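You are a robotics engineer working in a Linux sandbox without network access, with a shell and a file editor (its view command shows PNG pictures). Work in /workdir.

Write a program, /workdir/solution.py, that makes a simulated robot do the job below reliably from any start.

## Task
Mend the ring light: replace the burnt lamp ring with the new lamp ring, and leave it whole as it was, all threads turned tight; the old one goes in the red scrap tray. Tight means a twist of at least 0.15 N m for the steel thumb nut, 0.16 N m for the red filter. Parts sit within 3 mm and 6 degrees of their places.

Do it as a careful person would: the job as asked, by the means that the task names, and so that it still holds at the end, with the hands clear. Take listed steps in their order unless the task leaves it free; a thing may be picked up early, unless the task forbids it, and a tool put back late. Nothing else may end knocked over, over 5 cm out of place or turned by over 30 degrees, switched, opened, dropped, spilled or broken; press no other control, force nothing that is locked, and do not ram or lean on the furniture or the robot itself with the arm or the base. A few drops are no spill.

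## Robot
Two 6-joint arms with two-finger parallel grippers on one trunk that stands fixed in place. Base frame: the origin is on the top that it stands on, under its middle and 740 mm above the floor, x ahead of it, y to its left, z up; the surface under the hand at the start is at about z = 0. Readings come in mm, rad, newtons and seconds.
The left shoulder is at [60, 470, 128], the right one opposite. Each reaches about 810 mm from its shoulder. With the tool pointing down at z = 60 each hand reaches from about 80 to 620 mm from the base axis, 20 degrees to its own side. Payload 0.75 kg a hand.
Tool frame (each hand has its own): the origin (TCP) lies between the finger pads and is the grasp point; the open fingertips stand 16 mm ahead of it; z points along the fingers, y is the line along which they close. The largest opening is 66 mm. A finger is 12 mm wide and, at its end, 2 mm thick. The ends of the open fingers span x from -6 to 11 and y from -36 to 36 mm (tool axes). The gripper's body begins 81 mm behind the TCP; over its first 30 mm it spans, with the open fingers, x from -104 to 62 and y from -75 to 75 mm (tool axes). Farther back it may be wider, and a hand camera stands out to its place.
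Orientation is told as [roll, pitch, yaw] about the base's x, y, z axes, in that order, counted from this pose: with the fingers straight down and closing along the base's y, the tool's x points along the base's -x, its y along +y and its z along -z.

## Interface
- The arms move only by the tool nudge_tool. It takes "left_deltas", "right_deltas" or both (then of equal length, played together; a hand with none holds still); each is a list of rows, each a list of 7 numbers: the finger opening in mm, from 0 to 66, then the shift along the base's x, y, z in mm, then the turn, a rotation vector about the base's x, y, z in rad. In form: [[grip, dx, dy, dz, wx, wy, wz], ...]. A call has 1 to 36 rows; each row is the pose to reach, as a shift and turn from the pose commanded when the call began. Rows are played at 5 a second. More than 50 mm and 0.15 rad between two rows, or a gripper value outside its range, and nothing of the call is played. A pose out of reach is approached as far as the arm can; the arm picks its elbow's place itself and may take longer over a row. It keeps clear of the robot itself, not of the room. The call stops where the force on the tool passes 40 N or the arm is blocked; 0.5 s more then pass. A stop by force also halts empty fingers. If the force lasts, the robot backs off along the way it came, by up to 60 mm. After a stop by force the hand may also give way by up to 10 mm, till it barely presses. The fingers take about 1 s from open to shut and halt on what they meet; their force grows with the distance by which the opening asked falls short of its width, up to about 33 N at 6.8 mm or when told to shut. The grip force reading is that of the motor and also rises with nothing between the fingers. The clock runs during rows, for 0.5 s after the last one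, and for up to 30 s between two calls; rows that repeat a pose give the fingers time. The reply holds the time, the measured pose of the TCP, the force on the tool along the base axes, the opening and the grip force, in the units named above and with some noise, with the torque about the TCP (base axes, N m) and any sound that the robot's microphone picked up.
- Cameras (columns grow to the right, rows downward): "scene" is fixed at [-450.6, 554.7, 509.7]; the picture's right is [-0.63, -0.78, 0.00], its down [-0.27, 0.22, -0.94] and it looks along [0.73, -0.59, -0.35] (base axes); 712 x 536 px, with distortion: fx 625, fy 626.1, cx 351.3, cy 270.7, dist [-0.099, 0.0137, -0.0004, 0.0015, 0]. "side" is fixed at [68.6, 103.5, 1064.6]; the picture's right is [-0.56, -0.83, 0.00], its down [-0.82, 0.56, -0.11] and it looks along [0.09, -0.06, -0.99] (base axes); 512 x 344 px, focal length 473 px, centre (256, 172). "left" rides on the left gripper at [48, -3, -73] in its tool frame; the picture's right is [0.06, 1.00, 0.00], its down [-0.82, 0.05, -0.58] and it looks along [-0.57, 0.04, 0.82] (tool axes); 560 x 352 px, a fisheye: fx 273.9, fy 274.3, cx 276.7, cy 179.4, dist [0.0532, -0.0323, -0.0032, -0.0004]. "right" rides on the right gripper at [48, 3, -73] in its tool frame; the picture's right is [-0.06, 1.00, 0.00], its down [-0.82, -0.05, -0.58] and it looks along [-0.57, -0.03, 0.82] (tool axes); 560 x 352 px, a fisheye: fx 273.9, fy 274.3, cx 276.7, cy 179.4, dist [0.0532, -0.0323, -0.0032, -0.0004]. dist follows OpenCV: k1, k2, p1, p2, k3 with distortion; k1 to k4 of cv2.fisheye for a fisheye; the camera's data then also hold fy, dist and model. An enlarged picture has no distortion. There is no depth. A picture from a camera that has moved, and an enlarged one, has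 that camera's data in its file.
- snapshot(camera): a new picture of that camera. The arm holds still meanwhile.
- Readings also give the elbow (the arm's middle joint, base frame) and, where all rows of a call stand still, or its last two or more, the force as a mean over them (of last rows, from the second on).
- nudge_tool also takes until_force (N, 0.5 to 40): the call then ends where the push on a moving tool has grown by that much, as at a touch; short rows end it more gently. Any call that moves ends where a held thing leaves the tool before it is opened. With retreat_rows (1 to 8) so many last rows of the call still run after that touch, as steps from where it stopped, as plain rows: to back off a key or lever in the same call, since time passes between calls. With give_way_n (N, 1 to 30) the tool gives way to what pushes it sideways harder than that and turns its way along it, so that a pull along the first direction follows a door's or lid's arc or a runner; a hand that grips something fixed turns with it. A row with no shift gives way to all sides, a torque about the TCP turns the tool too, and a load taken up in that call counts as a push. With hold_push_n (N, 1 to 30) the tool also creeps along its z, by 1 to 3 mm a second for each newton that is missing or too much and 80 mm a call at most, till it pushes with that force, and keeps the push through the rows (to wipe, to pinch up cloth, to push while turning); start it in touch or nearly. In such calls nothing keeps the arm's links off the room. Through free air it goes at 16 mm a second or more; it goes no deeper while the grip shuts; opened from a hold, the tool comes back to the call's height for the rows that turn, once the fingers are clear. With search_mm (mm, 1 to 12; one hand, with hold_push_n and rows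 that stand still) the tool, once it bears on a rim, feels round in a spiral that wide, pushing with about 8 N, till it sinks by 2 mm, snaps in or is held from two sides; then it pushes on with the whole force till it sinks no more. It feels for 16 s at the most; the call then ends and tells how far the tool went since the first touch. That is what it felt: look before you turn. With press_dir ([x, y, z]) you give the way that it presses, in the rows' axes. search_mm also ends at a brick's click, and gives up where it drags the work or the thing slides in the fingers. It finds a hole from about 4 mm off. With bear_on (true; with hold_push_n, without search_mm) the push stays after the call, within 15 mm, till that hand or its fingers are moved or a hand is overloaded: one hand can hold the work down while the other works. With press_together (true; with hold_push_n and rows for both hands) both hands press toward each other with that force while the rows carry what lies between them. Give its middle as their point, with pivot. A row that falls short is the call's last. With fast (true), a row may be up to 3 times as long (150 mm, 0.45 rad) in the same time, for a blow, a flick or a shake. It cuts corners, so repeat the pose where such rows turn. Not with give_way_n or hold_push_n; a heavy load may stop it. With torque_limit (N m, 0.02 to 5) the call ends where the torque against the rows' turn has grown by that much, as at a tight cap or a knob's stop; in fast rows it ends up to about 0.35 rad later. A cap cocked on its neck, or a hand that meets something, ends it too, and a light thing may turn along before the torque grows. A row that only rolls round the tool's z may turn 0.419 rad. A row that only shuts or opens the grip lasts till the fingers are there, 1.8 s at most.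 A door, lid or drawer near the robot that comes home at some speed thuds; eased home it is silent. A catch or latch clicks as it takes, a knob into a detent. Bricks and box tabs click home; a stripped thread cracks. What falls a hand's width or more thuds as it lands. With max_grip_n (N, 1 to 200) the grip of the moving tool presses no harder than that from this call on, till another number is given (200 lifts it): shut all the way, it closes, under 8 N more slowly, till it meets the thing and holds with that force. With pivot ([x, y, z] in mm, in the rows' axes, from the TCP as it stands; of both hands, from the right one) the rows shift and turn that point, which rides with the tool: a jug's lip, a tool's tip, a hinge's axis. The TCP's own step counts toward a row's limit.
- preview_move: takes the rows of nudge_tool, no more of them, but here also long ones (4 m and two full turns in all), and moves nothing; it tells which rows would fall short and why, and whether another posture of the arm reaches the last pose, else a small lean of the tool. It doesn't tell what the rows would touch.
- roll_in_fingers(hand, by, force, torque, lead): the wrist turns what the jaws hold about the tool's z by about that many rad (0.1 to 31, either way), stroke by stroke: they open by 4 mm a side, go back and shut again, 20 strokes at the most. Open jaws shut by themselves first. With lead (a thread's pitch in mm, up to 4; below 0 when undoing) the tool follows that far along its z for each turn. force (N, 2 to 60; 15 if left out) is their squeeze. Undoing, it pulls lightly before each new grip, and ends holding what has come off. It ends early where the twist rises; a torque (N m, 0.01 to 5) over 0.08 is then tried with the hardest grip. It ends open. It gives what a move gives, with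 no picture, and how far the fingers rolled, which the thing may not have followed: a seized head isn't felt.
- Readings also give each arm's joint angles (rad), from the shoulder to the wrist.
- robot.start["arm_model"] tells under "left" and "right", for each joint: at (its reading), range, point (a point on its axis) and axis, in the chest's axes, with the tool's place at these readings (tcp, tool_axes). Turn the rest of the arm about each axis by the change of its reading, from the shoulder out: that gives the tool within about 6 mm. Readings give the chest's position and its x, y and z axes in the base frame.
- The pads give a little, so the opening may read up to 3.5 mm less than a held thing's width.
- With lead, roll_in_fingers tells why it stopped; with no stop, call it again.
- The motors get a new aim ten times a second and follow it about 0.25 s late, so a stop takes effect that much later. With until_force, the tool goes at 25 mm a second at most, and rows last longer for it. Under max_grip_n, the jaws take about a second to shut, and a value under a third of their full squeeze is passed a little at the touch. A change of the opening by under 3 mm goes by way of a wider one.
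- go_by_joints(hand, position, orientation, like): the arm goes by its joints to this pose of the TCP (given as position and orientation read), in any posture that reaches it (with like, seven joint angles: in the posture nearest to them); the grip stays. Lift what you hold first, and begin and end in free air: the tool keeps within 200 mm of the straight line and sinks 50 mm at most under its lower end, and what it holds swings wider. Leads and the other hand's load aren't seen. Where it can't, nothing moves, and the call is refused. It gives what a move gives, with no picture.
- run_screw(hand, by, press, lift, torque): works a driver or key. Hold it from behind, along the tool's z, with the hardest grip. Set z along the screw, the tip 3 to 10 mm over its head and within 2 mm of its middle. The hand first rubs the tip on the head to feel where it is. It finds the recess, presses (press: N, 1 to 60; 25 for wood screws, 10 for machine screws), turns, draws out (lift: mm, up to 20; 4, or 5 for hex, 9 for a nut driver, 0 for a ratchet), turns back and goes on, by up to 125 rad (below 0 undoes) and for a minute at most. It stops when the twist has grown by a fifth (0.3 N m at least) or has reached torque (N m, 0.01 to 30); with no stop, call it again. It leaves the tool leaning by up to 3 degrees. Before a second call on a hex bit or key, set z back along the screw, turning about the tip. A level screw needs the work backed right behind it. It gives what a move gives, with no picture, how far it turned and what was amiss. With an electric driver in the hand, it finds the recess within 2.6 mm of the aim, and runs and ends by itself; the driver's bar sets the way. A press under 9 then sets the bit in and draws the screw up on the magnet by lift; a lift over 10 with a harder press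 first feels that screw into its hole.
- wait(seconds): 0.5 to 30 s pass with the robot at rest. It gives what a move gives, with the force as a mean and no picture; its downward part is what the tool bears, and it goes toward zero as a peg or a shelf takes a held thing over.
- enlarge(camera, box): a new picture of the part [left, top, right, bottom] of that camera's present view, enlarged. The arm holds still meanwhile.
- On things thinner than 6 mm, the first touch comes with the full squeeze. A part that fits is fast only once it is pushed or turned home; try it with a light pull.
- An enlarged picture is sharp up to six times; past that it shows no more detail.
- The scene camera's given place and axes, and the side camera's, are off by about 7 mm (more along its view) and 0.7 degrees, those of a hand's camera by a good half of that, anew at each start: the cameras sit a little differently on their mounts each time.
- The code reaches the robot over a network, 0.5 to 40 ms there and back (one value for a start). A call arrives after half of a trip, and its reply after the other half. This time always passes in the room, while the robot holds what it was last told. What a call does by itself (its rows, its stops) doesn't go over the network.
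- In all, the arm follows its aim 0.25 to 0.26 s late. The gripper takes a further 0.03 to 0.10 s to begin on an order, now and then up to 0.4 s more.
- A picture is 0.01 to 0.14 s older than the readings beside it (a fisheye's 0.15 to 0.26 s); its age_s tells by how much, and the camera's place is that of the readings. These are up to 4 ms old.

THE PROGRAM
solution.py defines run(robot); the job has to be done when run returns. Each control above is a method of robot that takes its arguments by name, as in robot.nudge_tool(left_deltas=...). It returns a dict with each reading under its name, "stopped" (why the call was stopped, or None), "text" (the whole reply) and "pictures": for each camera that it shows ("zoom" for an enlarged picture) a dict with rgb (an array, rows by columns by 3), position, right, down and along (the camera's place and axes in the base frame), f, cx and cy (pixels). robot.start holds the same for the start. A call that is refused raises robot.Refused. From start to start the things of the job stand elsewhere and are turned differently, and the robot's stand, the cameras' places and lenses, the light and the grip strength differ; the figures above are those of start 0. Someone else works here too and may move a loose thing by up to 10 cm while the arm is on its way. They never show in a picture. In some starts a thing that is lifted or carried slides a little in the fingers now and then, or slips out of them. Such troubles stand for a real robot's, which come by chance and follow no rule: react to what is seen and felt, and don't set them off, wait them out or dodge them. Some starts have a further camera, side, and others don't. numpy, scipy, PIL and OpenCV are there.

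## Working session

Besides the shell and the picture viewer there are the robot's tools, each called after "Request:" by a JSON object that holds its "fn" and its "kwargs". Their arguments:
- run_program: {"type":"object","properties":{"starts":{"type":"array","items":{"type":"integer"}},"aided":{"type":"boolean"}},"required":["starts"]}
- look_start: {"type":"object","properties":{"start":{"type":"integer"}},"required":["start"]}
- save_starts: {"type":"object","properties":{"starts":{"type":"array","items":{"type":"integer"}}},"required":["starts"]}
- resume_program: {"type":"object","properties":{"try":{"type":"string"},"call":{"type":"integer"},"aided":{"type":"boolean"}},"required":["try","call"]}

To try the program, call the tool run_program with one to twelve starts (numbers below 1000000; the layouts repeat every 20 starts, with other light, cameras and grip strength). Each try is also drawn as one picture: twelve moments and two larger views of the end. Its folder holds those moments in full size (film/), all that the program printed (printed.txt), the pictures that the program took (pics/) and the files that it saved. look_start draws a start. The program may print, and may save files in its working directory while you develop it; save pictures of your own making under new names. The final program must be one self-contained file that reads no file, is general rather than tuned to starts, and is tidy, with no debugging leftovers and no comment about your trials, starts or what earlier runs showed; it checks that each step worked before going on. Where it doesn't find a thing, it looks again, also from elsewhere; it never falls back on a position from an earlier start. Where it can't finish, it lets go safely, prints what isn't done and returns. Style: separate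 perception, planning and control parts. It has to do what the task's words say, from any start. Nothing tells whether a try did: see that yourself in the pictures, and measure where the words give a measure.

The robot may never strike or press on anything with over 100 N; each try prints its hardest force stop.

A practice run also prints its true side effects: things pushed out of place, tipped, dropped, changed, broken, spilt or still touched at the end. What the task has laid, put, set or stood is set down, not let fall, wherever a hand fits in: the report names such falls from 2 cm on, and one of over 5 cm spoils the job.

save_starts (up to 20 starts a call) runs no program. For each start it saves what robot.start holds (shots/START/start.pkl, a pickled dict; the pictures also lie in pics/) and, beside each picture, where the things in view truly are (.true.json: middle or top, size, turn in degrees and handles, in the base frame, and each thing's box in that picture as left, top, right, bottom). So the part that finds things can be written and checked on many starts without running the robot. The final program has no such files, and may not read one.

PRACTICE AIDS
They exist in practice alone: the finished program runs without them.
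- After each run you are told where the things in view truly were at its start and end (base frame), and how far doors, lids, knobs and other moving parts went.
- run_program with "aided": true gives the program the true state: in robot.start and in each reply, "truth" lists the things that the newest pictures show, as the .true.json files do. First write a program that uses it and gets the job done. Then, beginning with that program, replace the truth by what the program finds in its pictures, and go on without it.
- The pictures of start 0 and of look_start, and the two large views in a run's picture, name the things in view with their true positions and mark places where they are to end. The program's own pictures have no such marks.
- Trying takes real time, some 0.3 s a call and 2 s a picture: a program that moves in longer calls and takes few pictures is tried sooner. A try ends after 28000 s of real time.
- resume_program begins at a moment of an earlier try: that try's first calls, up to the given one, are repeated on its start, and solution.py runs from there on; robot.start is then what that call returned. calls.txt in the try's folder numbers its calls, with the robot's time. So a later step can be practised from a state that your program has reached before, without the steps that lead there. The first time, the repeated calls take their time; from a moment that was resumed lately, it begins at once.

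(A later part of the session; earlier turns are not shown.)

View /workdir/v/a.png

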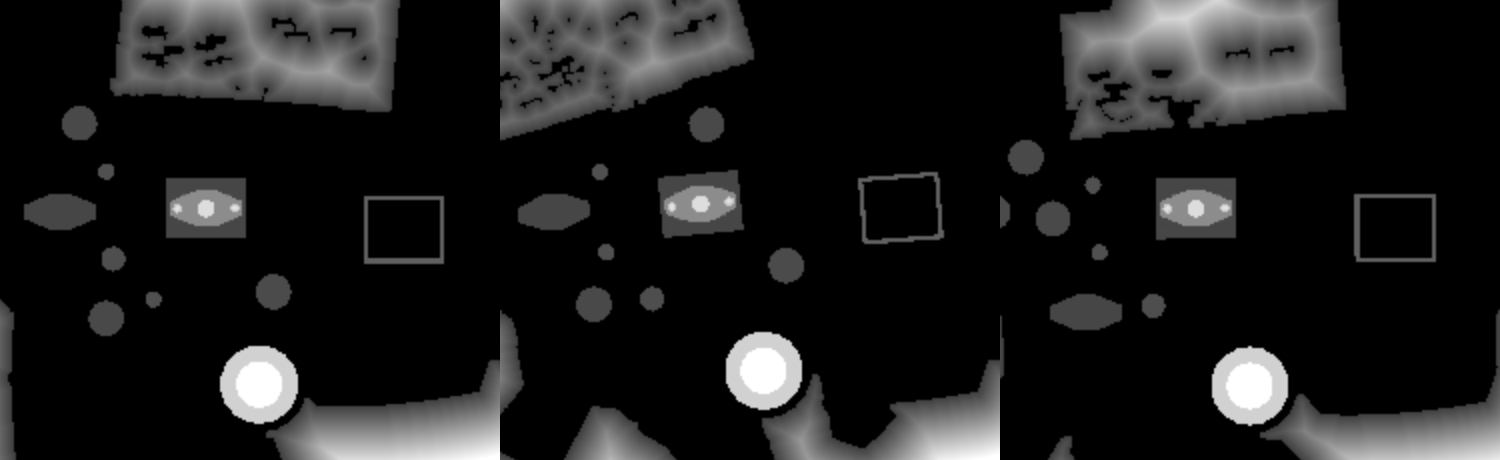

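```bash
cd /workdir; ls; wc -l src/*.py dev/*.py; cat mk.sh; cat src/a_geometry.py src/b_shapes.py src/bb_parts.py
```

```text
__pycache__
dev
mk.sh
mont.py
pics
runs
shots
solution.py
src
start0
v
   149 src/a_geometry.py
   130 src/b_shapes.py
    95 src/bb_parts.py
   217 src/c_vision.py
   157 src/d_find.py
   153 src/dd_plan.py
   224 src/e_hand.py
   512 src/f_job.py
    94 dev/dbg.py
    28 dev/dims0.py
    29 dev/e1.py
    66 dev/e2.py
    23 dev/e3.py
    63 dev/e4.py
    13 dev/e5.py
     7 dev/e6.py
   123 dev/e_hand_v1.py
     5 dev/ed.py
   157 dev/ef.py
     1 dev/full.py
    23 dev/g.py
    96 dev/h1.py
    30 dev/lib.py
    19 dev/m0.py
    16 dev/pics.py
     8 dev/res.py
     9 dev/rolls.py
    11 dev/slides.py
    29 dev/t1.py
     5 dev/t10.py
    44 dev/t11.py
    14 dev/t12.py
     9 dev/t13.py
    14 dev/t14.py
    50 dev/t2.py
    21 dev/t20.py
    11 dev/t21.py
    23 dev/t3.py
    14 dev/t4.py
    14 dev/t5.py
    32 dev/t6.py
    36 dev/t7.py
    18 dev/t8.py
    15 dev/t9.py
  2807 total
cd /workdir; if [ -n "$1" ]; then cat src/*.py dev/dbg.py dev/$1.py > solution.py; else cat src/*.py > solution.py; fi; python3 -m py_compile solution.py
"""Mend the ring light: take it apart, swap the lamp ring, and put it together again.

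Lengths are in mm, angles in rad, poses are 4 x 4 matrices. The file has five parts: geometry,
the shapes of things, perception, planning, and control (one hand, then the job itself).
"""
import math
from dataclasses import dataclass, replace

import cv2
import numpy as np
from scipy import ndimage
from scipy.optimize import least_squares
from scipy.spatial import ConvexHull
from scipy.spatial.transform import Rotation

# ======================================================================================
# Geometry
# ======================================================================================

DOWN = np.diag([-1.0, 1.0, -1.0])
UP = np.array([0.0, 0.0, 1.0])


class Trouble(Exception):
    """A step could not be done."""


def turn(vector):
    return cv2.Rodrigues(np.array(vector, float))[0]


def turn_vector(R):
    return Rotation.from_matrix(R).as_rotvec()


def pose(R=None, p=(0, 0, 0)):
    T = np.eye(4)
    T[:3, 3] = p
    if R is not None:
        T[:3, :3] = R
    return T


def shift(x, y, z):
    return pose(None, (x, y, z))


def standing(p, yaw=0.0):
    """The pose of a thing that stands upright at p."""
    return pose(turn([0, 0, yaw]), p)


def pointing_down(p, yaw):
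    """The pose of a tool at p with its fingers straight down."""
    return pose(turn([0, 0, yaw]) @ DOWN, p)


def inv(T):
    return pose(T[:3, :3].T, -T[:3, :3].T @ T[:3, 3])


def apply(T, points):
    return np.asarray(points, float) @ T[:3, :3].T + T[:3, 3]


def twist(x, pivot=(0, 0, 0)):
    """The pose that turns by x[:3] about a pivot and shifts by x[3:]."""
    R = turn(x[:3])
    return pose(R, pivot - R @ pivot + x[3:])


def gap(A, B, pivot=(0, 0, 0)):
    """The x for which B = A @ twist(x, pivot)."""
    E = inv(A) @ B
    return np.r_[turn_vector(E[:3, :3]), apply(E, pivot) - pivot]


def spread(degrees, mm):
    """Standard deviations for the six parts of a twist."""
    return np.r_[np.radians(degrees) * np.ones(3), mm * np.ones(3)]


def wrap(angle, period=2 * math.pi):
    return (angle + period / 2) % period - period / 2


def yaw_of(T):
    """The turn about the vertical of an upright thing or of a tool that points down."""
    return math.atan2(-T[0, 1], T[1, 1])


def tilt_of(T):
    return math.acos(np.clip(T[2, 2], -1, 1))


def orthonormal(columns):
    u, _, vt = np.linalg.svd(np.array(columns, float).T)
    return u @ vt


def heading(angle):
    return np.array([math.cos(angle), math.sin(angle), 0.0])


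class Kinematics:
    """One arm's six joints, as the robot describes them."""

    JOINTS = [0, 1, 3, 4, 5, 6]

    def __init__(self, start, side):
        model = start["arm_model"][side]
        chest = pose(orthonormal(start["chest axes"]), start["chest position"])
        self.rest = np.array(model["at"])[self.JOINTS]
        self.limits = np.array(model["range"])[self.JOINTS]
        self.points = apply(chest, np.array(model["point"])[self.JOINTS])
        axes = np.array(model["axis"])[self.JOINTS] @ chest[:3, :3].T
        self.axes = axes / np.linalg.norm(axes, axis=1, keepdims=True)
        self.tool = chest @ pose(orthonormal(model["tool_axes"]), model["tcp"])
        self.shoulder, elbow, wrist = self.points[[1, 2, 4]]
        self.span = np.linalg.norm(elbow - self.shoulder) + np.linalg.norm(wrist - elbow)
        self.hand_length = np.linalg.norm(self.tool[:3, 3] - wrist)
        self.clockwise = np.eye(6)[5] * np.sign(self.axes[5] @ self.tool[:3, 2])

    def chain(self, q):
        T, axes, points = np.eye(4), [], []
        for axis, point, angle in zip(self.axes, self.points, q - self.rest):
            axes.append(T[:3, :3] @ axis)
            points.append(apply(T, point))
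            R = turn(axis * angle)
            T = T @ pose(R, point - R @ point)
        return T @ self.tool, np.array(axes), np.array(points)

    def forward(self, q):
        return self.chain(q)[0]

    def inverse(self, T, q):
        """The joint angles near q that bring the tool to T, or as near to it as the arm gets."""
        q = np.array(q, float)
        for _ in range(25):
            F, axes, points = self.chain(q)
            J = np.r_[axes.T * 200, np.cross(axes, F[:3, 3] - points).T]
            error = np.r_[turn_vector(T[:3, :3] @ F[:3, :3].T) * 200, T[:3, 3] - F[:3, 3]]
            step = np.linalg.solve(J.T @ J + 4 * np.eye(6), J.T @ error)
            q += step * min(1, 0.3 / max(abs(step).max(), 1e-9))
            if abs(step).max() < 2e-5:
                break
        return q


# ======================================================================================
# Shapes
# ======================================================================================

def circle(centre, radius, count):
    """Points on a circle and the tangents there."""
    a = np.arange(count) * 2 * math.pi / count
    return np.array(centre) + radius * np.c_[np.cos(a), np.sin(a)], np.c_[-np.sin(a), np.cos(a)]


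def lifted(points, z):
    return np.c_[points, np.full(len(points), z)]


class Prism:
    """A convex solid with upright sides; bores are (x, y, radius). Its edges count by weight."""

    def __init__(self, outline, z0, z1, bores=(), weight=1.0, foot=True):
        self.outline = np.array(outline, float)
        self.z0, self.z1, self.bores, self.weight, self.foot = z0, z1, bores, weight, foot
        sides = np.roll(self.outline, -1, 0) - self.outline
        self.lengths = np.linalg.norm(sides, axis=1)
        self.tangents = sides / self.lengths[:, None]
        self.normals = np.c_[self.tangents[:, 1], -self.tangents[:, 0]]
        walls = np.c_[lifted(self.normals, 0), -(self.normals * self.outline).sum(1)]
        self.planes = np.r_[walls, [[0, 0, 1, -z1], [0, 0, -1, z0]]]

    def rim(self, step):
        counts = np.maximum(1, np.round(self.lengths / step)).astype(int)
        side = np.repeat(np.arange(len(counts)), counts)
        along = np.concatenate([(np.arange(n) + 0.5) / n for n in counts]) * self.lengths[side]
        return self.outline[side] + self.tangents[side] * along[:, None], self.tangents[side]

    def flanks(self, eye):
        facing = ((eye[:2] - self.outline) * self.normals).sum(1) > 0
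        return self.outline[facing != np.roll(facing, 1)]

    def edges(self, eye, step):
        """Points on the edges that face an eye, and the edges' directions there."""
        rim, tangents = self.rim(step)
        facing = ((eye[:2] - rim) * np.c_[tangents[:, 1], -tangents[:, 0]]).sum(1) > 0
        found = []
        for z, face_seen, wanted in ((self.z1, eye[2] > self.z1, True),
                                     (self.z0, eye[2] < self.z0, self.foot or eye[2] < self.z0)):
            seen = (facing | face_seen) & wanted
            found.append((lifted(rim[seen], z), lifted(tangents[seen], 0)))
            for x, y, radius in self.bores if face_seen else ():
                points, along = circle((x, y), radius, max(14, int(2 * math.pi * radius / step)))
                found.append((lifted(points, z), lifted(along, 0)))
        heights = np.arange(self.z0 + step / 2, self.z1 - step / 4, step)
        for corner in self.flanks(eye):
            found.append((np.c_[np.tile(corner, (len(heights), 1)), heights],
                          np.tile(UP, (len(heights), 1))))
        return tuple(np.concatenate(column) for column in zip(*found))


class Round(Prism):
    """An upright cylinder."""

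    def __init__(self, radius, z0, z1, at=(0, 0), bore=0, **options):
        self.centre, self.radius = np.array(at, float), radius
        bores = [(*at, bore)] if bore else ()
        super().__init__(circle(at, radius, 18)[0], z0, z1, bores, **options)

    def rim(self, step):
        return circle(self.centre, self.radius, max(10, int(2 * math.pi * self.radius / step)))

    def flanks(self, eye):
        towards = eye[:2] - self.centre
        distance = np.linalg.norm(towards)
        if distance <= self.radius:
            return []
        a = math.atan2(towards[1], towards[0]) + np.array([-1, 1]) * math.acos(self.radius / distance)
        return self.centre + self.radius * np.c_[np.cos(a), np.sin(a)]


class Wire:
    """Straight edges that hide nothing."""

    weight = 1.0
    planes = np.array([[0.0, 0.0, 0.0, 1.0]])

    def __init__(self, segments):
        self.segments = np.array(segments, float)

    def edges(self, eye, step):
        points, directions = [], []
        for a, b in self.segments:
            length = np.linalg.norm(b - a)
            along = np.linspace(0.1, 0.9, max(4, int(2 * length / step)))
            points.append(a + (b - a) * along[:, None])
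            directions.append(np.tile((b - a) / length, (len(along), 1)))
        return np.concatenate(points), np.concatenate(directions)


def block(half_x, half_y, z0, z1, **options):
    corners = [(half_x, -half_y), (half_x, half_y), (-half_x, half_y), (-half_x, -half_y)]
    return Prism(corners, z0, z1, **options)


def lozenge(z0, z1, **options):
    """The outline that the lamp clamp and the shelf under the rings share."""
    half = [(26, -14), (26, 14), (10, 52.9), (-10, 52.9)]
    return Prism(half + [(-x, -y) for x, y in half], z0, z1, **options)


# The gripper, in its tool frame.
TIP = 16.0              # the fingertips stand this far ahead of the TCP
WIDEST = 66.0


def finger_edges(width):
    """The edges of the two fingers that the hand's camera sees in outline."""
    edges = [[(8.5, -0.18, 16), (-1.4, -0.18, 16.1)],
             [(-1.6, -0.15, 15.7), (-14.5, 3.43, -19.6)],
             [(8.63, 1.9, 15.1), (15.8, 17.37, -20.4)]]
    return [Wire([[(x, side * (width / 2 + y), z) for x, y, z in edge]
                  for edge in edges for side in (1, -1)])]


def finger_hulls(width):
    """The bounding planes of each finger, a little generous."""
    levels = ((17, (-3.5, 10.5), (-0.8, 3)), (-45, (-27, 25), (3, 30)), (-80, (-33, 37), (3, 30)))
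    hulls = []
    for side in (1, -1):
        corners = [(x, side * (width / 2 + y), z) for z, xs, ys in levels for x in xs for y in ys]
        hulls.append(np.unique(ConvexHull(corners).equations.round(6), axis=0))
    return hulls


def gripper_sections(opening):
    """Points that fill the gripper's cross-sections, each with its height above the fingertips."""
    def patch(x0, x1, y0, y1):
        xs, ys = (np.linspace(a, b, 2 + int((b - a) / 8)) for a, b in ((x0, x1), (y0, y1)))
        return [(x, side * y) for x in xs for y in ys for side in (1, -1)]

    sections = [(low, patch(-2.5 - 0.36 * high, 9 + 0.27 * high, opening / 2, opening / 2 + min(2 + 0.43 * high, 30)))
                for low, high in ((0, 14), (14, 30), (30, 60), (60, 97))]
    sections.append((95, patch(-37, 37, 0, 77) + patch(30, 64, 0, 30) + patch(-104, -30, 0, 50)))
    sections.append((125, patch(-104, 80, 0, 77)))
    return [(low, np.array(points)) for low, points in sections]


# The robot's own mast, in the base frame.
MAST = [Round(58, 0, 115), Round(34, 0, 500)]

# The ring light, with its origin on the table under the barrel and its posts along y.
POST_Y = 43.0
BARREL_TOP = 126.0
STUD_TOP = 130.0
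PITCH = 1.0
FRAME = [block(44.3, 59.4, 0, 8), block(22.1, 22.1, 7, 57, weight=0.5, foot=False),
         block(19.7, 35.6, 7, 34.6, weight=0.5, foot=False), lozenge(57, 62),
         Round(12.3, 62, 124.3, weight=0.7, foot=False)]
FRAME += [Round(5.9, 62, 109, (0, y), foot=False) for y in (-POST_Y, POST_Y)]
FRAME += [Round(2.9, 109, 128, (0, y), foot=False) for y in (-POST_Y, POST_Y)]
FRAME += [Round(4.15, 7, 8.5, (x, y), foot=False) for x in (-33.1, 33.1) for y in (-48.1, 48.1)]

# The scrap tray, with its long sides along y.
TRAY_INSIDE = (45.0, 55.0)
TRAY_FLOOR = 4.0


@dataclass(eq=False)
class Thing:
    """A part of the light, or the tray. Its origin is the middle of its underside."""

    name: str
    kind: str               # "ring", "clamp", "nut", "filter" or "tray"
    colour: str
    width: float            # along its x, between the faces that the fingers hold
    height: float
    hold: float = 0.0       # the height of the fingertips above its underside when it is held
    seat: tuple = None      # its place in the light's frame
    bore: float = 0.0       # the radius of the hole in its top
    lift: float = 0.0       # how far above its seat it sits while it is on the light
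    place: np.ndarray = None    # its pose while it lies loose

    @property
    def threaded(self):
        return self.kind in ("nut", "filter")

    @property
    def round(self):
        return self.kind in ("ring", "nut", "filter")

    @property
    def entry(self):
        """The lift at which it comes free of the barrel or the studs."""
        return (STUD_TOP if self.kind in ("clamp", "nut") else BARREL_TOP) - self.seat[2]

    def solids(self, x=0.0, y=0.0, z=0.0, foot=True):
        top = z + self.height
        if self.kind == "clamp":
            return [lozenge(z, top, bores=[(0, 0, self.bore), (0, POST_Y, 4.4), (0, -POST_Y, 4.4)])]
        if self.kind == "tray":
            a, b = TRAY_INSIDE
            rim = [[(s * a, -b, top), (s * a, b, top)] for s in (1, -1)]
            rim += [[(-a, s * b, top), (a, s * b, top)] for s in (1, -1)]
            return [block(a + 4.5, b + 4.5, z, top), Wire(rim)]
        bottom = z + (5.2 if self.kind == "nut" else 0)
        return [Round(self.width / 2, bottom, top, (x, y), self.bore, foot=foot or self.kind == "nut")]

    def grasp(self, spinning=False):
        """Its pose in the frame of a tool that holds it mid-pad, or on its axis to spin it."""
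        off_axis = 0.7 if spinning else 2.8
        return pose(DOWN @ turn(UP * math.pi / 2), (off_axis, 0, TIP + self.hold))


def list_parts():
    """The light's parts from the bottom up."""
    return [Thing("burnt lamp ring", "ring", "brown", 51.4, 12, 4, (0, 0, 62), 13.4),
            Thing("reflector ring", "ring", "gold", 51.4, 12, 3.5, (0, 0, 76), 15.3),
            Thing("diffuser ring", "ring", "white", 51.4, 10, 3, (0, 0, 88), 13.4),
            Thing("polariser ring", "ring", "blue", 51.4, 10, 3, (0, 0, 98), 13.4),
            Thing("lamp clamp", "clamp", "black", 52, 8, 2.5, (0, 0, 109), 13.8),
            Thing("left thumb nut", "nut", "steel", 22.8, 15.8, 5.5, (0, POST_Y, 117), 4.0),
            Thing("right thumb nut", "nut", "steel", 22.8, 15.8, 5.5, (0, -POST_Y, 117), 4.0),
            Thing("red filter", "filter", "red", 34.7, 14.1, 4.5, (0, 0, 117))]


def light_solids(mounted):
    return FRAME + [s for part in mounted for s in part.solids(*(part.seat + UP * part.lift), foot=False)]
```

```bash
cd /workdir; cat src/e_hand.py
```

```text
# ======================================================================================
# Control: one hand
# ======================================================================================

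class Hand:
    """Moves one hand to true poses, allowing for its joints' sag, friction and play.

    The robot takes rows as steps from the pose that it was last told, so that pose is kept
    here as the aim. It lies off the reading by the sag, and ahead of it by the stiction.
    """

    STICTION = np.radians([0.15, 0.6, 0.4, 0.18, 0.25, 0.11])   # a joint trails its aim by this
    PLAY = np.radians([0.1, 0.05, 0.05, 0.14, 0.06, 0.07])      # a link trails its motor by this
    SLIGHT = np.radians([0.02, 0.05, 0.05, 0.06, 0.06, 0.1])    # not worth a move
    CLOSE_UP = [137, 0, 417, 280]

    def __init__(self, robot, side):
        self.robot, self.side = robot, side
        self.arm = Kinematics(robot.start, side)
        self.motors, self.slack, self.sag = None, np.zeros(6), np.zeros(6)
        self.opening, self.load, self.grip, self.table = WIDEST, None, None, None
        self.read(robot.start)
        mount = inv(self.reading) @ View(robot.start["pictures"][side]).camera
        self.calibration = Calibration(self.arm, mount)
        self.fix_aim()

    def read(self, reply):
        def get(name):
            return np.array(reply[f"{self.side}_{name}"], float)

        R = Rotation.from_euler("xyz", get("orientation")).as_matrix() @ DOWN
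        self.reading = pose(R, get("position"))
        self.track(self.arm.inverse(self.reading, get("joint angles")[Kinematics.JOINTS]))
        self.width, self.force, self.moment = float(get("width")), get("contact_force"), get("moment")
        self.stopped = reply.get("stopped")

    def track(self, motors):
        if self.motors is not None:
            self.slack = np.clip(self.slack - (motors - self.motors), -self.PLAY, self.PLAY)
        self.motors = motors

    @property
    def joints(self):
        return self.motors + self.slack

    @property
    def tool(self):
        return self.calibration.tool(self.joints)

    @property
    def position(self):
        return self.tool[:3, 3]

    @property
    def camera(self):
        return self.tool @ self.calibration.mount

    @property
    def shoulder(self):
        return self.arm.shoulder + self.calibration.x[12:]

    def spare_reach(self, p):
        """How much farther the arm could stretch with the tool pointing down at p."""
        return self.arm.span - np.linalg.norm(p + UP * self.arm.hand_length - self.shoulder, axis=-1)

    def reaches(self, p):
        return self.spare_reach(p) > 8 and np.linalg.norm((p - self.shoulder)[:2]) > 150

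    def ceiling(self, p):
        """The greatest height that the TCP reaches above p."""
        room = (self.arm.span - 4) ** 2 - np.sum((p - self.shoulder)[:2] ** 2)
        return self.shoulder[2] + math.sqrt(max(room, 0)) - self.arm.hand_length

    def drawn_in(self, p, spare=4):
        """The point at the height of p that is nearest to it and within reach."""
        out = (p - self.shoulder) * [1, 1, 0]
        limit = math.sqrt((self.arm.span - spare) ** 2 - (p[2] + self.arm.hand_length - self.shoulder[2]) ** 2)
        return p - out * max(0, 1 - limit / np.linalg.norm(out))

    def holds(self, part):
        return self.opening == 0 and abs(self.width - part.width) < 4

    def holds_well(self):
        """Whether the load still sits deep and straight between the fingers."""
        x = gap(self.load.grasp(), self.grip, UP * self.load.hold)
        bite = self.load.height - self.load.hold + x[5]
        return bite > 2.5 and np.linalg.norm(x[:2]) < 0.15 and abs(x[4]) < 7

    def last_joint(self, p, yaws):
        """The last joint's angle with the tool pointing down at p, for each yaw."""
        return wrap(self.joints_for(pointing_down(p, 0))[5] - self.arm.clockwise[5] * np.asarray(yaws))

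    def picture(self, close=True):
        """A picture from the hand's camera: enlarged about the fingertips, or its whole view."""
        if close:
            view = View(self.robot.enlarge(camera=self.side, box=self.CLOSE_UP)["pictures"]["zoom"])
        else:
            view = View(self.robot.snapshot(camera=self.side)["pictures"][self.side])
        self.track(self.arm.inverse(view.camera @ inv(self.calibration.nominal_mount), self.motors))
        if self.table is None and not close:
            self.table = table_colour(view)
        view.camera, view.table, view.joints = self.camera, self.table, self.joints
        view.fingers = [planes @ self.calibration.mount for planes in finger_hulls(self.width)]
        view.blockers = list(view.fingers)
        if self.load:
            view.blockers += screens(self.load.solids(), inv(self.calibration.mount) @ self.grip)
        return view

    def fix_aim(self):
        """Makes the aim known, by sending the hand to where it is."""
        p, yaw = self.reading[:3, 3], yaw_of(self.reading)
        self.read(self.robot.go_by_joints(hand=self.side, position=p.tolist(), orientation=[0.0, 0.0, yaw]))
        self.aim = pointing_down(p, yaw)

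    def play(self, steps):
        """Leads the aim through (motor angles, opening) steps, in as many calls as they need."""
        rows, last = [], self.aim
        for angles, opening in steps:
            T = self.arm.forward(angles + self.sag)
            x = gap(last, T)
            only_rolls = np.linalg.norm(x[:2]) < 0.001 and np.linalg.norm(x[3:]) < 0.5
            swing = np.linalg.norm(x[:3]) / (0.41 if only_rolls else 0.145)
            count = math.ceil(max(1, swing, np.linalg.norm(x[3:]) / 48))
            rows += [(last @ twist(x * (i + 1) / count), opening) for i in range(count)]
            last = T
        for first in range(0, len(rows), 36):
            call = rows[first:first + 36]
            deltas = [[float(v) for v in (opening, *(T - self.aim)[:3, 3],
                                          *turn_vector(T[:3, :3] @ self.aim[:3, :3].T))]
                      for T, opening in call]
            reply = self.robot.nudge_tool(**{f"{self.side}_deltas": deltas})
            self.read(reply)
            self.aim, self.opening = call[-1]
            if "out of reach" in reply["text"]:
                self.aim = self.arm.forward(self.motors + self.sag)
            if self.stopped:
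                self.aim = self.reading
                raise Trouble(self.stopped)

    def drive(self, path, learn=True):
        """Leads the links through closely spaced joint angles, and leaves the joints relaxed."""
        steps, links, ways = [], self.joints, np.zeros(6)
        for following in path:
            moving = abs(following - links) * math.sqrt(len(path)) > self.SLIGHT
            ways = np.where(moving, np.sign(following - links), ways)
            links = following
            motors = np.where(ways != 0, links + ways * self.PLAY, self.motors)
            steps.append((motors + ways * self.STICTION, self.opening))
        self.play(steps + [steps[-1], (motors, self.opening)])
        if learn:
            self.sag += 0.5 * np.clip(motors - self.motors, -0.02, 0.02)

    def joints_for(self, goal):
        """The joint angles at a true pose, with the last joint within half a turn of its middle."""
        near = self.joints - self.arm.clockwise * wrap(yaw_of(goal) - yaw_of(self.tool))
        q = self.calibration.joints(goal, near)
        return np.r_[q[:5], wrap(q[5])]

    def move(self, *goals, pace=30.0, learn=True):
        """Straight moves through true poses, at most pace mm a row."""
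        start, first, path = self.tool, self.joints, []
        for goal in goals:
            last, way = self.joints_for(goal), goal[:3, 3] - start[:3, 3]
            if np.linalg.norm(way) < 1 and abs(last - first).max() < 0.02 and goal is not goals[-1]:
                continue
            spin = wrap(yaw_of(goal) - yaw_of(start))
            lean = turn_vector((turn(UP * spin) @ start[:3, :3]).T @ goal[:3, :3])
            count = math.ceil(max(1, np.linalg.norm(way) / pace, abs(last - first).max() / 0.12))
            q = first
            for t in np.arange(1, count + 1) / count:
                R = turn(UP * spin * t) @ start[:3, :3] @ turn(lean * t)
                q = self.calibration.joints(pose(R, start[:3, 3] + way * t), q)
                path.append(np.r_[q[:5], first[5] + (last[5] - first[5]) * t])
            start, first = goal, last
        self.drive(path, learn)

    def joint_step(self, way, spin=(0, 0, 0), free=(0, 1, 3, 4, 5)):
        """The change of the free joints that shifts the fingertips, and turns them as far as it can."""
        T, axes, points = self.arm.chain(self.joints + self.calibration.x[:6])
        J = np.r_[axes.T * 30, np.cross(axes, apply(T, (0, 0, TIP)) - points).T]
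        change = np.zeros(6)
        change[list(free)] = np.linalg.lstsq(J[:, free], np.r_[np.multiply(spin, 30), way], rcond=None)[0]
        return change

    def miss(self, goal):
        """The shift of the fingertips and the turn that are missing to a true pose."""
        tool = self.tool
        return apply(goal, (0, 0, TIP)) - apply(tool, (0, 0, TIP)), turn_vector(goal[:3, :3] @ tool[:3, :3].T)

    def settle(self, goal, within=0.6, pace=30.0, tries=5):
        """Moves to a true pose. The last bit is left to the joints that stick the least."""
        for _ in range(tries):
            way, spin = self.miss(goal)
            high = abs(way[2]) > within + 1
            if np.linalg.norm(way[:2]) < within and not high and np.linalg.norm(spin) < 0.012 * (within + 1):
                return True
            if np.linalg.norm(way) > 4 or np.linalg.norm(spin) > 0.012 * (within + 1):
                self.move(goal, pace=pace)
            else:
                self.drive([self.joints + self.joint_step(way * [1, 1, high], spin)])
        return False

    def jaws(self, opening):
        self.play([(self.motors, min(opening, WIDEST))] * 2)

    def strain(self, push):
        """The motor angles that press down (above 0) or pull up by so many mm past the stiction."""
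        change = self.joint_step((0, 0, -push), free=range(6))
        return self.motors + change + self.STICTION * np.sign(change) * (abs(change) > self.SLIGHT)

    def roll(self, angle, opening, push=0.0, last_push=0.0):
        """Sets the jaws, then turns the hand clockwise about its own axis while it presses or pulls."""
        count = math.ceil(abs(angle) / 0.4)
        during, after = self.strain(push), self.strain(last_push)
        steps = [(self.motors, self.opening), (self.motors, opening)] if opening != self.opening else []
        steps += [(during, opening)] * (push != 0 and opening != self.opening)
        steps += [(during + self.arm.clockwise * angle * (i + 1) / count, opening) for i in range(count)]
        self.play(steps + [(after + self.arm.clockwise * angle, opening)] * 2)

    def twist_felt(self):
        """The torque with which the work resists a clockwise turn."""
        return -float(self.moment @ self.reading[:3, 2])
```

```bash
cd /workdir; sed -n 1,420p src/f_job.py
```

```text
# ======================================================================================
# Control: the job
# ======================================================================================

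class Bench:
    """What is where: the light, the parts on it, and the things that lie loose."""

    def __init__(self):
        self.parts = list_parts()
        self.mounted = list(self.parts)
        self.new_ring = replace(self.parts[0], name="new lamp ring", colour="green")
        self.tray = Thing("scrap tray", "tray", "red", 100, 28)
        self.light, self.mast, self.table = None, np.eye(4), Table()

    def loose(self):
        return [thing for thing in (*self.parts, self.new_ring, self.tray) if thing.place is not None]

    def seat(self, part):
        return self.light @ shift(*part.seat)

    def room(self, without=None):
        solids = [(solid, self.mast) for solid in MAST]
        solids += [(solid, self.light) for solid in light_solids(self.mounted)]
        solids += [(solid, thing.place) for thing in self.loose() if thing is not without
                   for solid in thing.solids()]
        hollows = [(block(*TRAY_INSIDE, 0, 0), self.tray.place)] if self.tray.place is not None else []
        return Room(self.table.heights(solids, hollows, [t for t in self.loose() if t is without]))

    def in_tray(self, p):
        return self.tray.place is not None and (abs(apply(inv(self.tray.place), p)[:2]) < TRAY_INSIDE).all()

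    def could_be(self, thing, p):
        """Whether a thing seen at p lies on the table and is not a like thing that is known."""
        twins = [other for other in self.loose() if other is not thing and other.colour == thing.colour
                 and other.kind == thing.kind]
        apart = all(np.linalg.norm((other.place[:3, 3] - p)[:2]) > thing.width * 0.8 for other in twins)
        return apart and self.table.lies_open(p, thing.width)


class Looking:
    """Moves the hands about, and keeps the bench and the hands' calibration up to date."""

    def __init__(self, robot):
        self.hands = [Hand(robot, "left"), Hand(robot, "right")]
        self.bench = Bench()

    def other(self, hand):
        return self.hands[hand is self.hands[0]]

    def rest(self, hand):
        goal = pointing_down((270, math.copysign(440, hand.shoulder[1]), 260), 0)
        if np.linalg.norm((goal - hand.tool)[:3, 3]) > 60:
            hand.move(*plan_route(hand, goal))

    def travel(self, hand, goal, within=3.0):
        """Takes a hand over everything to a pose, with the other hand out of the way."""
        self.rest(self.other(hand))
        hand.move(*plan_route(hand, goal))
        if not hand.settle(goal, within, tries=3) and np.linalg.norm(hand.miss(goal)[0]) > within + 8:
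            hand.fix_aim()
            raise Trouble(f"the {hand.side} hand does not get to {goal[:3, 3].round()}")

    def survey(self):
        """Finds the light, calibrates both hands on it, and finds the new ring and the tray."""
        bench = self.bench
        self.seek_light()
        for hand in self.hands:
            self.calibrate(hand)
            for T in survey_poses(hand)[:3]:
                self.travel(hand, T, 15)
                self.overlook(hand, [thing for thing in (bench.tray, bench.new_ring) if thing.place is None
                                     or np.linalg.norm((thing.place - hand.camera)[:2, 3]) < 150])
        bench.mast = shift(*np.mean([hand.calibration.x[12:14] for hand in self.hands], axis=0), 0)
        for thing in (bench.tray, bench.new_ring):
            if thing.place is None:
                self.search(thing)

    def seek_light(self):
        for hand in self.hands:
            for T in survey_poses(hand):
                self.travel(hand, T, 15)
                view = hand.picture(close=False)
                fit = find_light(view, self.bench.parts)
                if fit:
                    seen = view.camera @ fit.T
                    self.bench.light = standing(apply(seen, UP * 60) * [1, 1, 0], wrap(yaw_of(seen), math.pi))
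                    hand.calibration.add_sighting(view.joints, fit, self.bench.light)
                    return
        raise Trouble("the ring light was not found")

    def calibrate(self, hand):
        for k, T in enumerate(sighting_poses(hand, self.bench.light[:3, 3], (230, 195, 180))):
            self.travel(hand, T, 8)
            if k == 0:
                self.overlook(hand, [], chart=False)
                view = hand.picture()
                hand.calibration.add_fingers(fit_edges(
                    view, finger_edges(hand.width), inv(hand.calibration.mount), spread(0.4, 4), scales=FAR))
            self.sight_light(hand, spread(4, 12) if k == 0 else spread(1.5, 5), tries=24 if k == 0 else 6)

    def overlook(self, hand, wanted, chart=True):
        """Takes a wide picture, charts the table in it, and notes where wanted things lie."""
        view = hand.picture(close=False)
        if chart:
            self.bench.table.update(view, self.bench.light)
        for thing in wanted:
            found = self.find(view, thing)
            thing.place = thing.place if found is None else found

    def find(self, view, thing):
        def wanted(p):
            return self.bench.could_be(thing, p)

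        found = find_loose(view, thing, 0.0, wanted)
        if found is not None and thing.kind != "tray" and self.bench.in_tray(found[:3, 3]):
            return find_loose(view, thing, TRAY_FLOOR, wanted)
        return found

    def sight_light(self, hand, sigma=spread(0.5, 3), tries=0):
        """Looks at the light, and corrects by it where the hand is and how it holds its load."""
        view = hand.picture()
        if hand.load:
            self.check_grip(hand, view)
        solids, expected = light_solids(self.bench.mounted), inv(view.camera) @ self.bench.light
        fit = fit_edges(view, solids, expected, sigma, view.blockers, pivot=Calibration.PIVOT)
        if tries or fit.score < 0.5:
            fit = search_edges(view, solids, expected, np.maximum(sigma, spread(1, 4)), view.blockers,
                               Calibration.PIVOT, tries or 8)
        if fit.score < 0.42:
            raise Trouble("the light does not look as it should")
        hand.calibration.add_sighting(view.joints, fit, self.bench.light)
        view.camera = hand.camera
        return view

    def check_grip(self, hand, view):
        """Measures how the load sits in the fingers."""
        part, mount = hand.load, hand.calibration.mount
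        fit = find_held(view, part, inv(mount) @ hand.grip) if hand.holds(part) else None
        if fit is None:
            raise Trouble(f"the {part.name} is not in the fingers")
        hand.grip = mount @ fit.T
        view.blockers = view.fingers + screens(part.solids(), fit.T)

    def sight_part(self, hand, part, lifts=None):
        """Looks at the light and notes how high a part sits on it. False if it is not there."""
        bench = self.bench
        others = [other for other in bench.mounted if other is not part]
        view = self.sight_light(hand)
        lift = find_on_light(view, part, inv(view.camera) @ bench.light, others, lifts or [part.lift])
        if lift is not None:
            part.lift = lift if lifts else 0.4 * part.lift + 0.6 * lift
        return lift is not None

    def search(self, thing):
        """Looks for a thing: round where it was last known, then over the whole table."""
        last, thing.place = thing.place, None
        near = sorted(self.hands, key=lambda hand: 0 if last is None else -hand.spare_reach(last[:3, 3]))
        poses = [] if last is None else [(near[0], T) for T in sighting_poses(near[0], last[:3, 3], [250] * 3)]
        for hand, T in poses + [(hand, T) for hand in near for T in survey_poses(hand)]:
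            self.travel(hand, T, 15)
            self.overlook(hand, [thing])
            if thing.place is not None:
                return
        raise Trouble(f"the {thing.name} was not found")


class Job(Looking):
    """Takes the light apart and puts it together again."""

    SNUG = 0.13         # N m: a thread has met its seat
    TIGHT = 0.2         # N m: what the threads need, and the wrist's own friction

    def hand_at_light(self, part):
        return max(self.hands, key=lambda hand: hand.spare_reach(self.bench.seat(part)[:3, 3] + UP * 50))

    def cross_yaw(self, hand):
        """The yaw at which the fingers close across the light, clear of its posts."""
        yaws = yaw_of(self.bench.light) + np.array([-1, 1]) * math.pi / 2
        return yaws[abs(hand.last_joint(self.bench.light[:3, 3] + UP * 140, yaws)).argmin()]

    def stroke(self, hand, part):
        """The yaw at which a clockwise stroke on a threaded part begins, and the stroke's length."""
        if part.kind == "filter":
            return self.cross_yaw(hand) + 1.05, 2.1
        middle = hand.last_joint(self.bench.seat(part)[:3, 3] + UP * 25, 0.0) * hand.arm.clockwise[5]
        return middle + 2.65, 5.3

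    def on_seat(self, part, yaw, lift):
        """The pose of a part on or above its seat, turned for a tool with this yaw."""
        return standing(self.bench.seat(part)[:3, 3] + UP * lift, yaw + math.pi / 2)

    # ---- loose parts

    def grip(self, hand, part):
        hand.jaws(0)
        if not hand.holds(part):
            hand.jaws(part.width + 10)
            raise Trouble(f"the fingers missed the {part.name}")
        hand.load, hand.grip = part, part.grasp()

    def let_go(self, hand, opening):
        hand.jaws(opening)
        hand.load = None

    def pick_up(self, hand, part):
        """Looks at a loose part and lifts it. False if it turns out to lie elsewhere."""
        liked = self.cross_yaw(hand)
        for height in (HOVER, TIP + part.height + 9):
            goal = plan_grasp(hand, self.bench.room(part), part, part.place, liked)
            if goal is None:
                return False
            self.travel(hand, shift(0, 0, height - goal[2, 3]) @ goal, 4 if height == HOVER else 1.5)
            if height == HOVER:
                hand.jaws(part.width + 16)
            found = self.find(hand.picture(), part)
            if found is None:
                self.search(part)
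                return False
            moved = np.linalg.norm((found - part.place)[:2, 3])
            part.place, liked = found, yaw_of(goal)
            if moved > (20 if height == HOVER else 5):
                return False
        yaw = liked + math.pi / 2
        if not part.round:
            yaw += wrap(yaw_of(found) - yaw, math.pi)
        hand.settle(standing(found[:3, 3], yaw) @ inv(part.grasp()), 1.2, pace=6, tries=3)
        self.grip(hand, part)
        part.place = None
        hand.move(shift(0, 0, 35) @ hand.tool, pace=10, learn=False)
        self.check_grip(hand, hand.picture())
        return hand.holds_well() or not self.lower_to(hand, standing(found[:3, 3], yaw))

    def fetch(self, hand, part):
        """Gets a loose part into a hand; the other hand passes it on if it lies out of reach."""
        for _ in range(8):
            if hand.load is part:
                return
            if part.place is None:
                self.search(part)
            room = self.bench.room(part)
            able = [h for h in (hand, self.other(hand)) if plan_grasp(h, room, part, part.place, 0) is not None]
            if not able:
                raise Trouble(f"no hand can get at the {part.name}")
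            if self.pick_up(able[0], part) and able[0] is not hand:
                self.park(able[0], self.hands)
        raise Trouble(f"the {part.name} could not be picked up")

    def lower_to(self, hand, place):
        """Lowers the load until it stands at a place. False if it meets something on the way."""
        part = hand.load
        self.check_grip(hand, hand.picture())
        goal = place @ inv(hand.grip)
        hand.move(shift(0, 0, 20) @ goal, pace=15)
        hand.move(shift(0, 0, -3.5) @ goal, pace=5, learn=False)
        if hand.miss(goal)[0][2] < -5:
            hand.move(shift(0, 0, 40) @ goal, pace=10, learn=False)
            return False
        stands = hand.tool @ hand.grip
        part.place = standing(np.r_[stands[:2, 3], place[2, 3]], yaw_of(stands))
        self.let_go(hand, part.width + 11)
        hand.move(pose(hand.tool[:3, :3], np.r_[hand.position[:2], HOVER]), pace=15, learn=False)
        return True

    def park(self, hand, users):
        """Sets the load down on a free place where the users can take it up again."""
        part, liked, taken = hand.load, self.cross_yaw(hand), []
        others = [h for h in self.hands if h not in users]
        for _ in range(5):
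            place = plan_parking(users, others, self.bench.room(), part, self.bench.light, liked, taken)
            taken.append(place[:3, 3])
            goal = plan_grasp(hand, self.bench.room(), part, place, liked)
            self.travel(hand, pose(goal[:3, :3], hand.drawn_in(np.r_[apply(goal, (-48, 0, 0))[:2], TRAVEL])), 12)
            self.overlook(hand, [])
            room = self.bench.room()
            goal = plan_grasp(hand, room, part, place, yaw_of(goal))
            if goal is None or room.distance(place[:3, 3], 0) < part.width / 2 + 8:
                continue
            self.travel(hand, pose(goal[:3, :3], np.r_[goal[:2, 3], HOVER]), 4)
            if self.lower_to(hand, goal @ part.grasp()):
                return
        raise Trouble(f"the {part.name} could not be set down")

    def scrap(self, part):
        """Sets a part down in the tray."""
        tray = self.bench.tray
        for _ in range(5):
            hand = next((h for h in self.hands if h.load and h.reaches(tray.place[:3, 3] + UP * 90)), None)
            if hand is None:
                for holder in self.hands:
                    if holder.load:
                        self.park(holder, self.hands)
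                hand = max(self.hands, key=lambda h: h.spare_reach(tray.place[:3, 3]))
                self.fetch(hand, part)
            place = tray.place @ shift(0, 0, TRAY_FLOOR)
            goal = plan_grasp(hand, self.bench.room(), part, place, self.cross_yaw(hand))
            if goal is None:
                raise Trouble("there is no room for the hand in the tray")
            self.travel(hand, shift(0, 0, 75) @ goal, 4)
            found = self.find(hand.picture(close=False), tray)
            if found is None:
                self.search(tray)
                continue
            off = np.linalg.norm((found - tray.place)[:2, 3]) + 50 * abs(wrap(yaw_of(found) - yaw_of(tray.place), math.pi))
            tray.place = found
            if off < 7 and self.lower_to(hand, standing(found[:3, 3] + UP * TRAY_FLOOR, yaw_of(goal) + math.pi / 2)):
                return
        raise Trouble(f"the {part.name} could not be set into the tray")

    # ---- the light

    def surround(self, hand, part, yaw, spinning=False):
        """Centres the open fingers round a part that sits on the light."""
        goal = self.on_seat(part, yaw, part.lift) @ inv(part.grasp(spinning))
        if np.linalg.norm(hand.miss(goal)[0][:2]) < 7:
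            hand.settle(goal, 0.9, pace=5, tries=4)
        if np.linalg.norm(hand.miss(goal)[0]) > 6:
            raise Trouble(f"the fingers do not get round the {part.name}")

    def approach(self, hand, part, yaw):
        """Brings the open fingers down round a part that sits on the light."""
        goal = self.on_seat(part, yaw, part.lift) @ inv(part.grasp())
        self.travel(hand, shift(0, 0, max(part.height + 12, 160 - goal[2, 3])) @ goal, 2)
        hand.jaws(part.width + (8 if part.threaded else 13))
        self.sight_light(hand)
        hand.settle(shift(0, 0, part.height - part.hold + 3) @ goal, 0.9, pace=12, tries=3)
        self.sight_part(hand, part)
        self.surround(hand, part, yaw)

    def spin(self, hand, part, angle, **pushes):
        """Grips a threaded part and turns it. Returns the twist that is felt at the end."""
        hand.roll(angle, 0, **pushes)
        part.lift = max(0.0, part.lift - PITCH * angle / (2 * math.pi))
        off_axis = np.linalg.norm((hand.position - self.bench.seat(part)[:3, 3])[:2])
        if not hand.holds(part) or off_axis > 7:
            raise Trouble(f"the fingers are off the {part.name}")
        return hand.twist_felt()

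    def unscrew(self, hand, part):
        first, sweep = self.stroke(hand, part)
        self.approach(hand, part, first - sweep)
        self.spin(hand, part, -0.7)
        hand.roll(0.7, part.width + 8)
        for _ in range(15):
            self.surround(hand, part, first - sweep, spinning=True)
            height = hand.position[2]
            self.spin(hand, part, -sweep, last_push=-5)
            if hand.position[2] > height + 2.5 and hand.force[2] > -12:
                for _ in range(2):
                    hand.play([(hand.strain(-5), 0)] * 3)
                if hand.position[2] > height + 6.5:
                    hand.load, hand.grip = part, part.grasp(spinning=True)
                    return
            hand.roll(sweep, part.width + 8)
            self.sight_part(hand, part)
        raise Trouble(f"the {part.name} does not come off")

    def take_off(self, part):
        """Takes the topmost part off the light, and keeps it in the hand."""
        hand = self.hand_at_light(part)
        if part.threaded:
            self.unscrew(hand, part)
        else:
            self.approach(hand, part, self.cross_yaw(hand))
            self.grip(hand, part)
        self.bench.mounted.remove(part)
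        clear = STUD_TOP + 8 - (hand.tool @ hand.grip)[2, 3]
        hand.move(shift(0, 0, clear) @ hand.tool, pace=6, learn=False)
        self.sight_light(hand)
        return hand

    def lead_in(self, hand, part, yaw):
        """Leads the held part over the barrel or the studs, by a few millimetres."""
        def goal(above):
            return self.on_seat(part, yaw, part.entry + above) @ inv(hand.grip)

        self.travel(hand, goal(11), 2)
        for _ in range(4):
            self.sight_light(hand)
            hand.settle(goal(4), 0.7, pace=6, tries=4)
            self.sight_light(hand)
            hand.settle(goal(3), 0.6, pace=6, tries=4)
            hand.move(goal(-8), pace=2.5, learn=False)
            self.sight_light(hand)
            if hand.miss(goal(-3.5))[0][2] > 0:
                return
            hand.move(goal(8), pace=6, learn=False)
        raise Trouble(f"the {part.name} does not go on")

    def set_on(self, hand, part, yaw):
        """Lowers the held part onto its seat, or onto the start of its thread, and lets go."""
        self.lead_in(hand, part, yaw)
        if not part.threaded:
            hand.move(self.on_seat(part, yaw, -3) @ inv(hand.grip), pace=5, learn=False)
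        part.lift = max(0.0, (hand.tool @ hand.grip)[2, 3] - part.seat[2])
        if part.lift > 4 and not part.threaded:
            raise Trouble(f"the {part.name} sticks")
        self.let_go(hand, part.width + (8 if part.threaded else 12))
        self.bench.mounted.append(part)

    def screw_down(self, hand, part):
        """Runs a part down its thread and tightens it. Near the seat it goes by short steps."""
        first, sweep = self.stroke(hand, part)
        for _ in range(20):
            self.sight_part(hand, part)
            self.surround(hand, part, first, spinning=True)
            free = np.clip((part.lift - 1.3) / PITCH * 2 * math.pi, 0, sweep)
            turned, twist = 0.0, 0.0
            while turned < sweep - 0.25 and twist < self.SNUG:
                angle = max(0.3, free - turned)
                twist = self.spin(hand, part, angle, push=1.5, last_push=1.5 * (part.lift > 1))
                turned += angle
            hand.roll(-turned, part.width + 8)
            if twist >= self.SNUG:
                self.sight_part(hand, part)
                if part.lift > 1.4:
                    say('COCKED?',part.lift,twist)
                elif self.tighten(hand, part, first):
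                    return
        raise Trouble(f"the {part.name} does not get tight")
```

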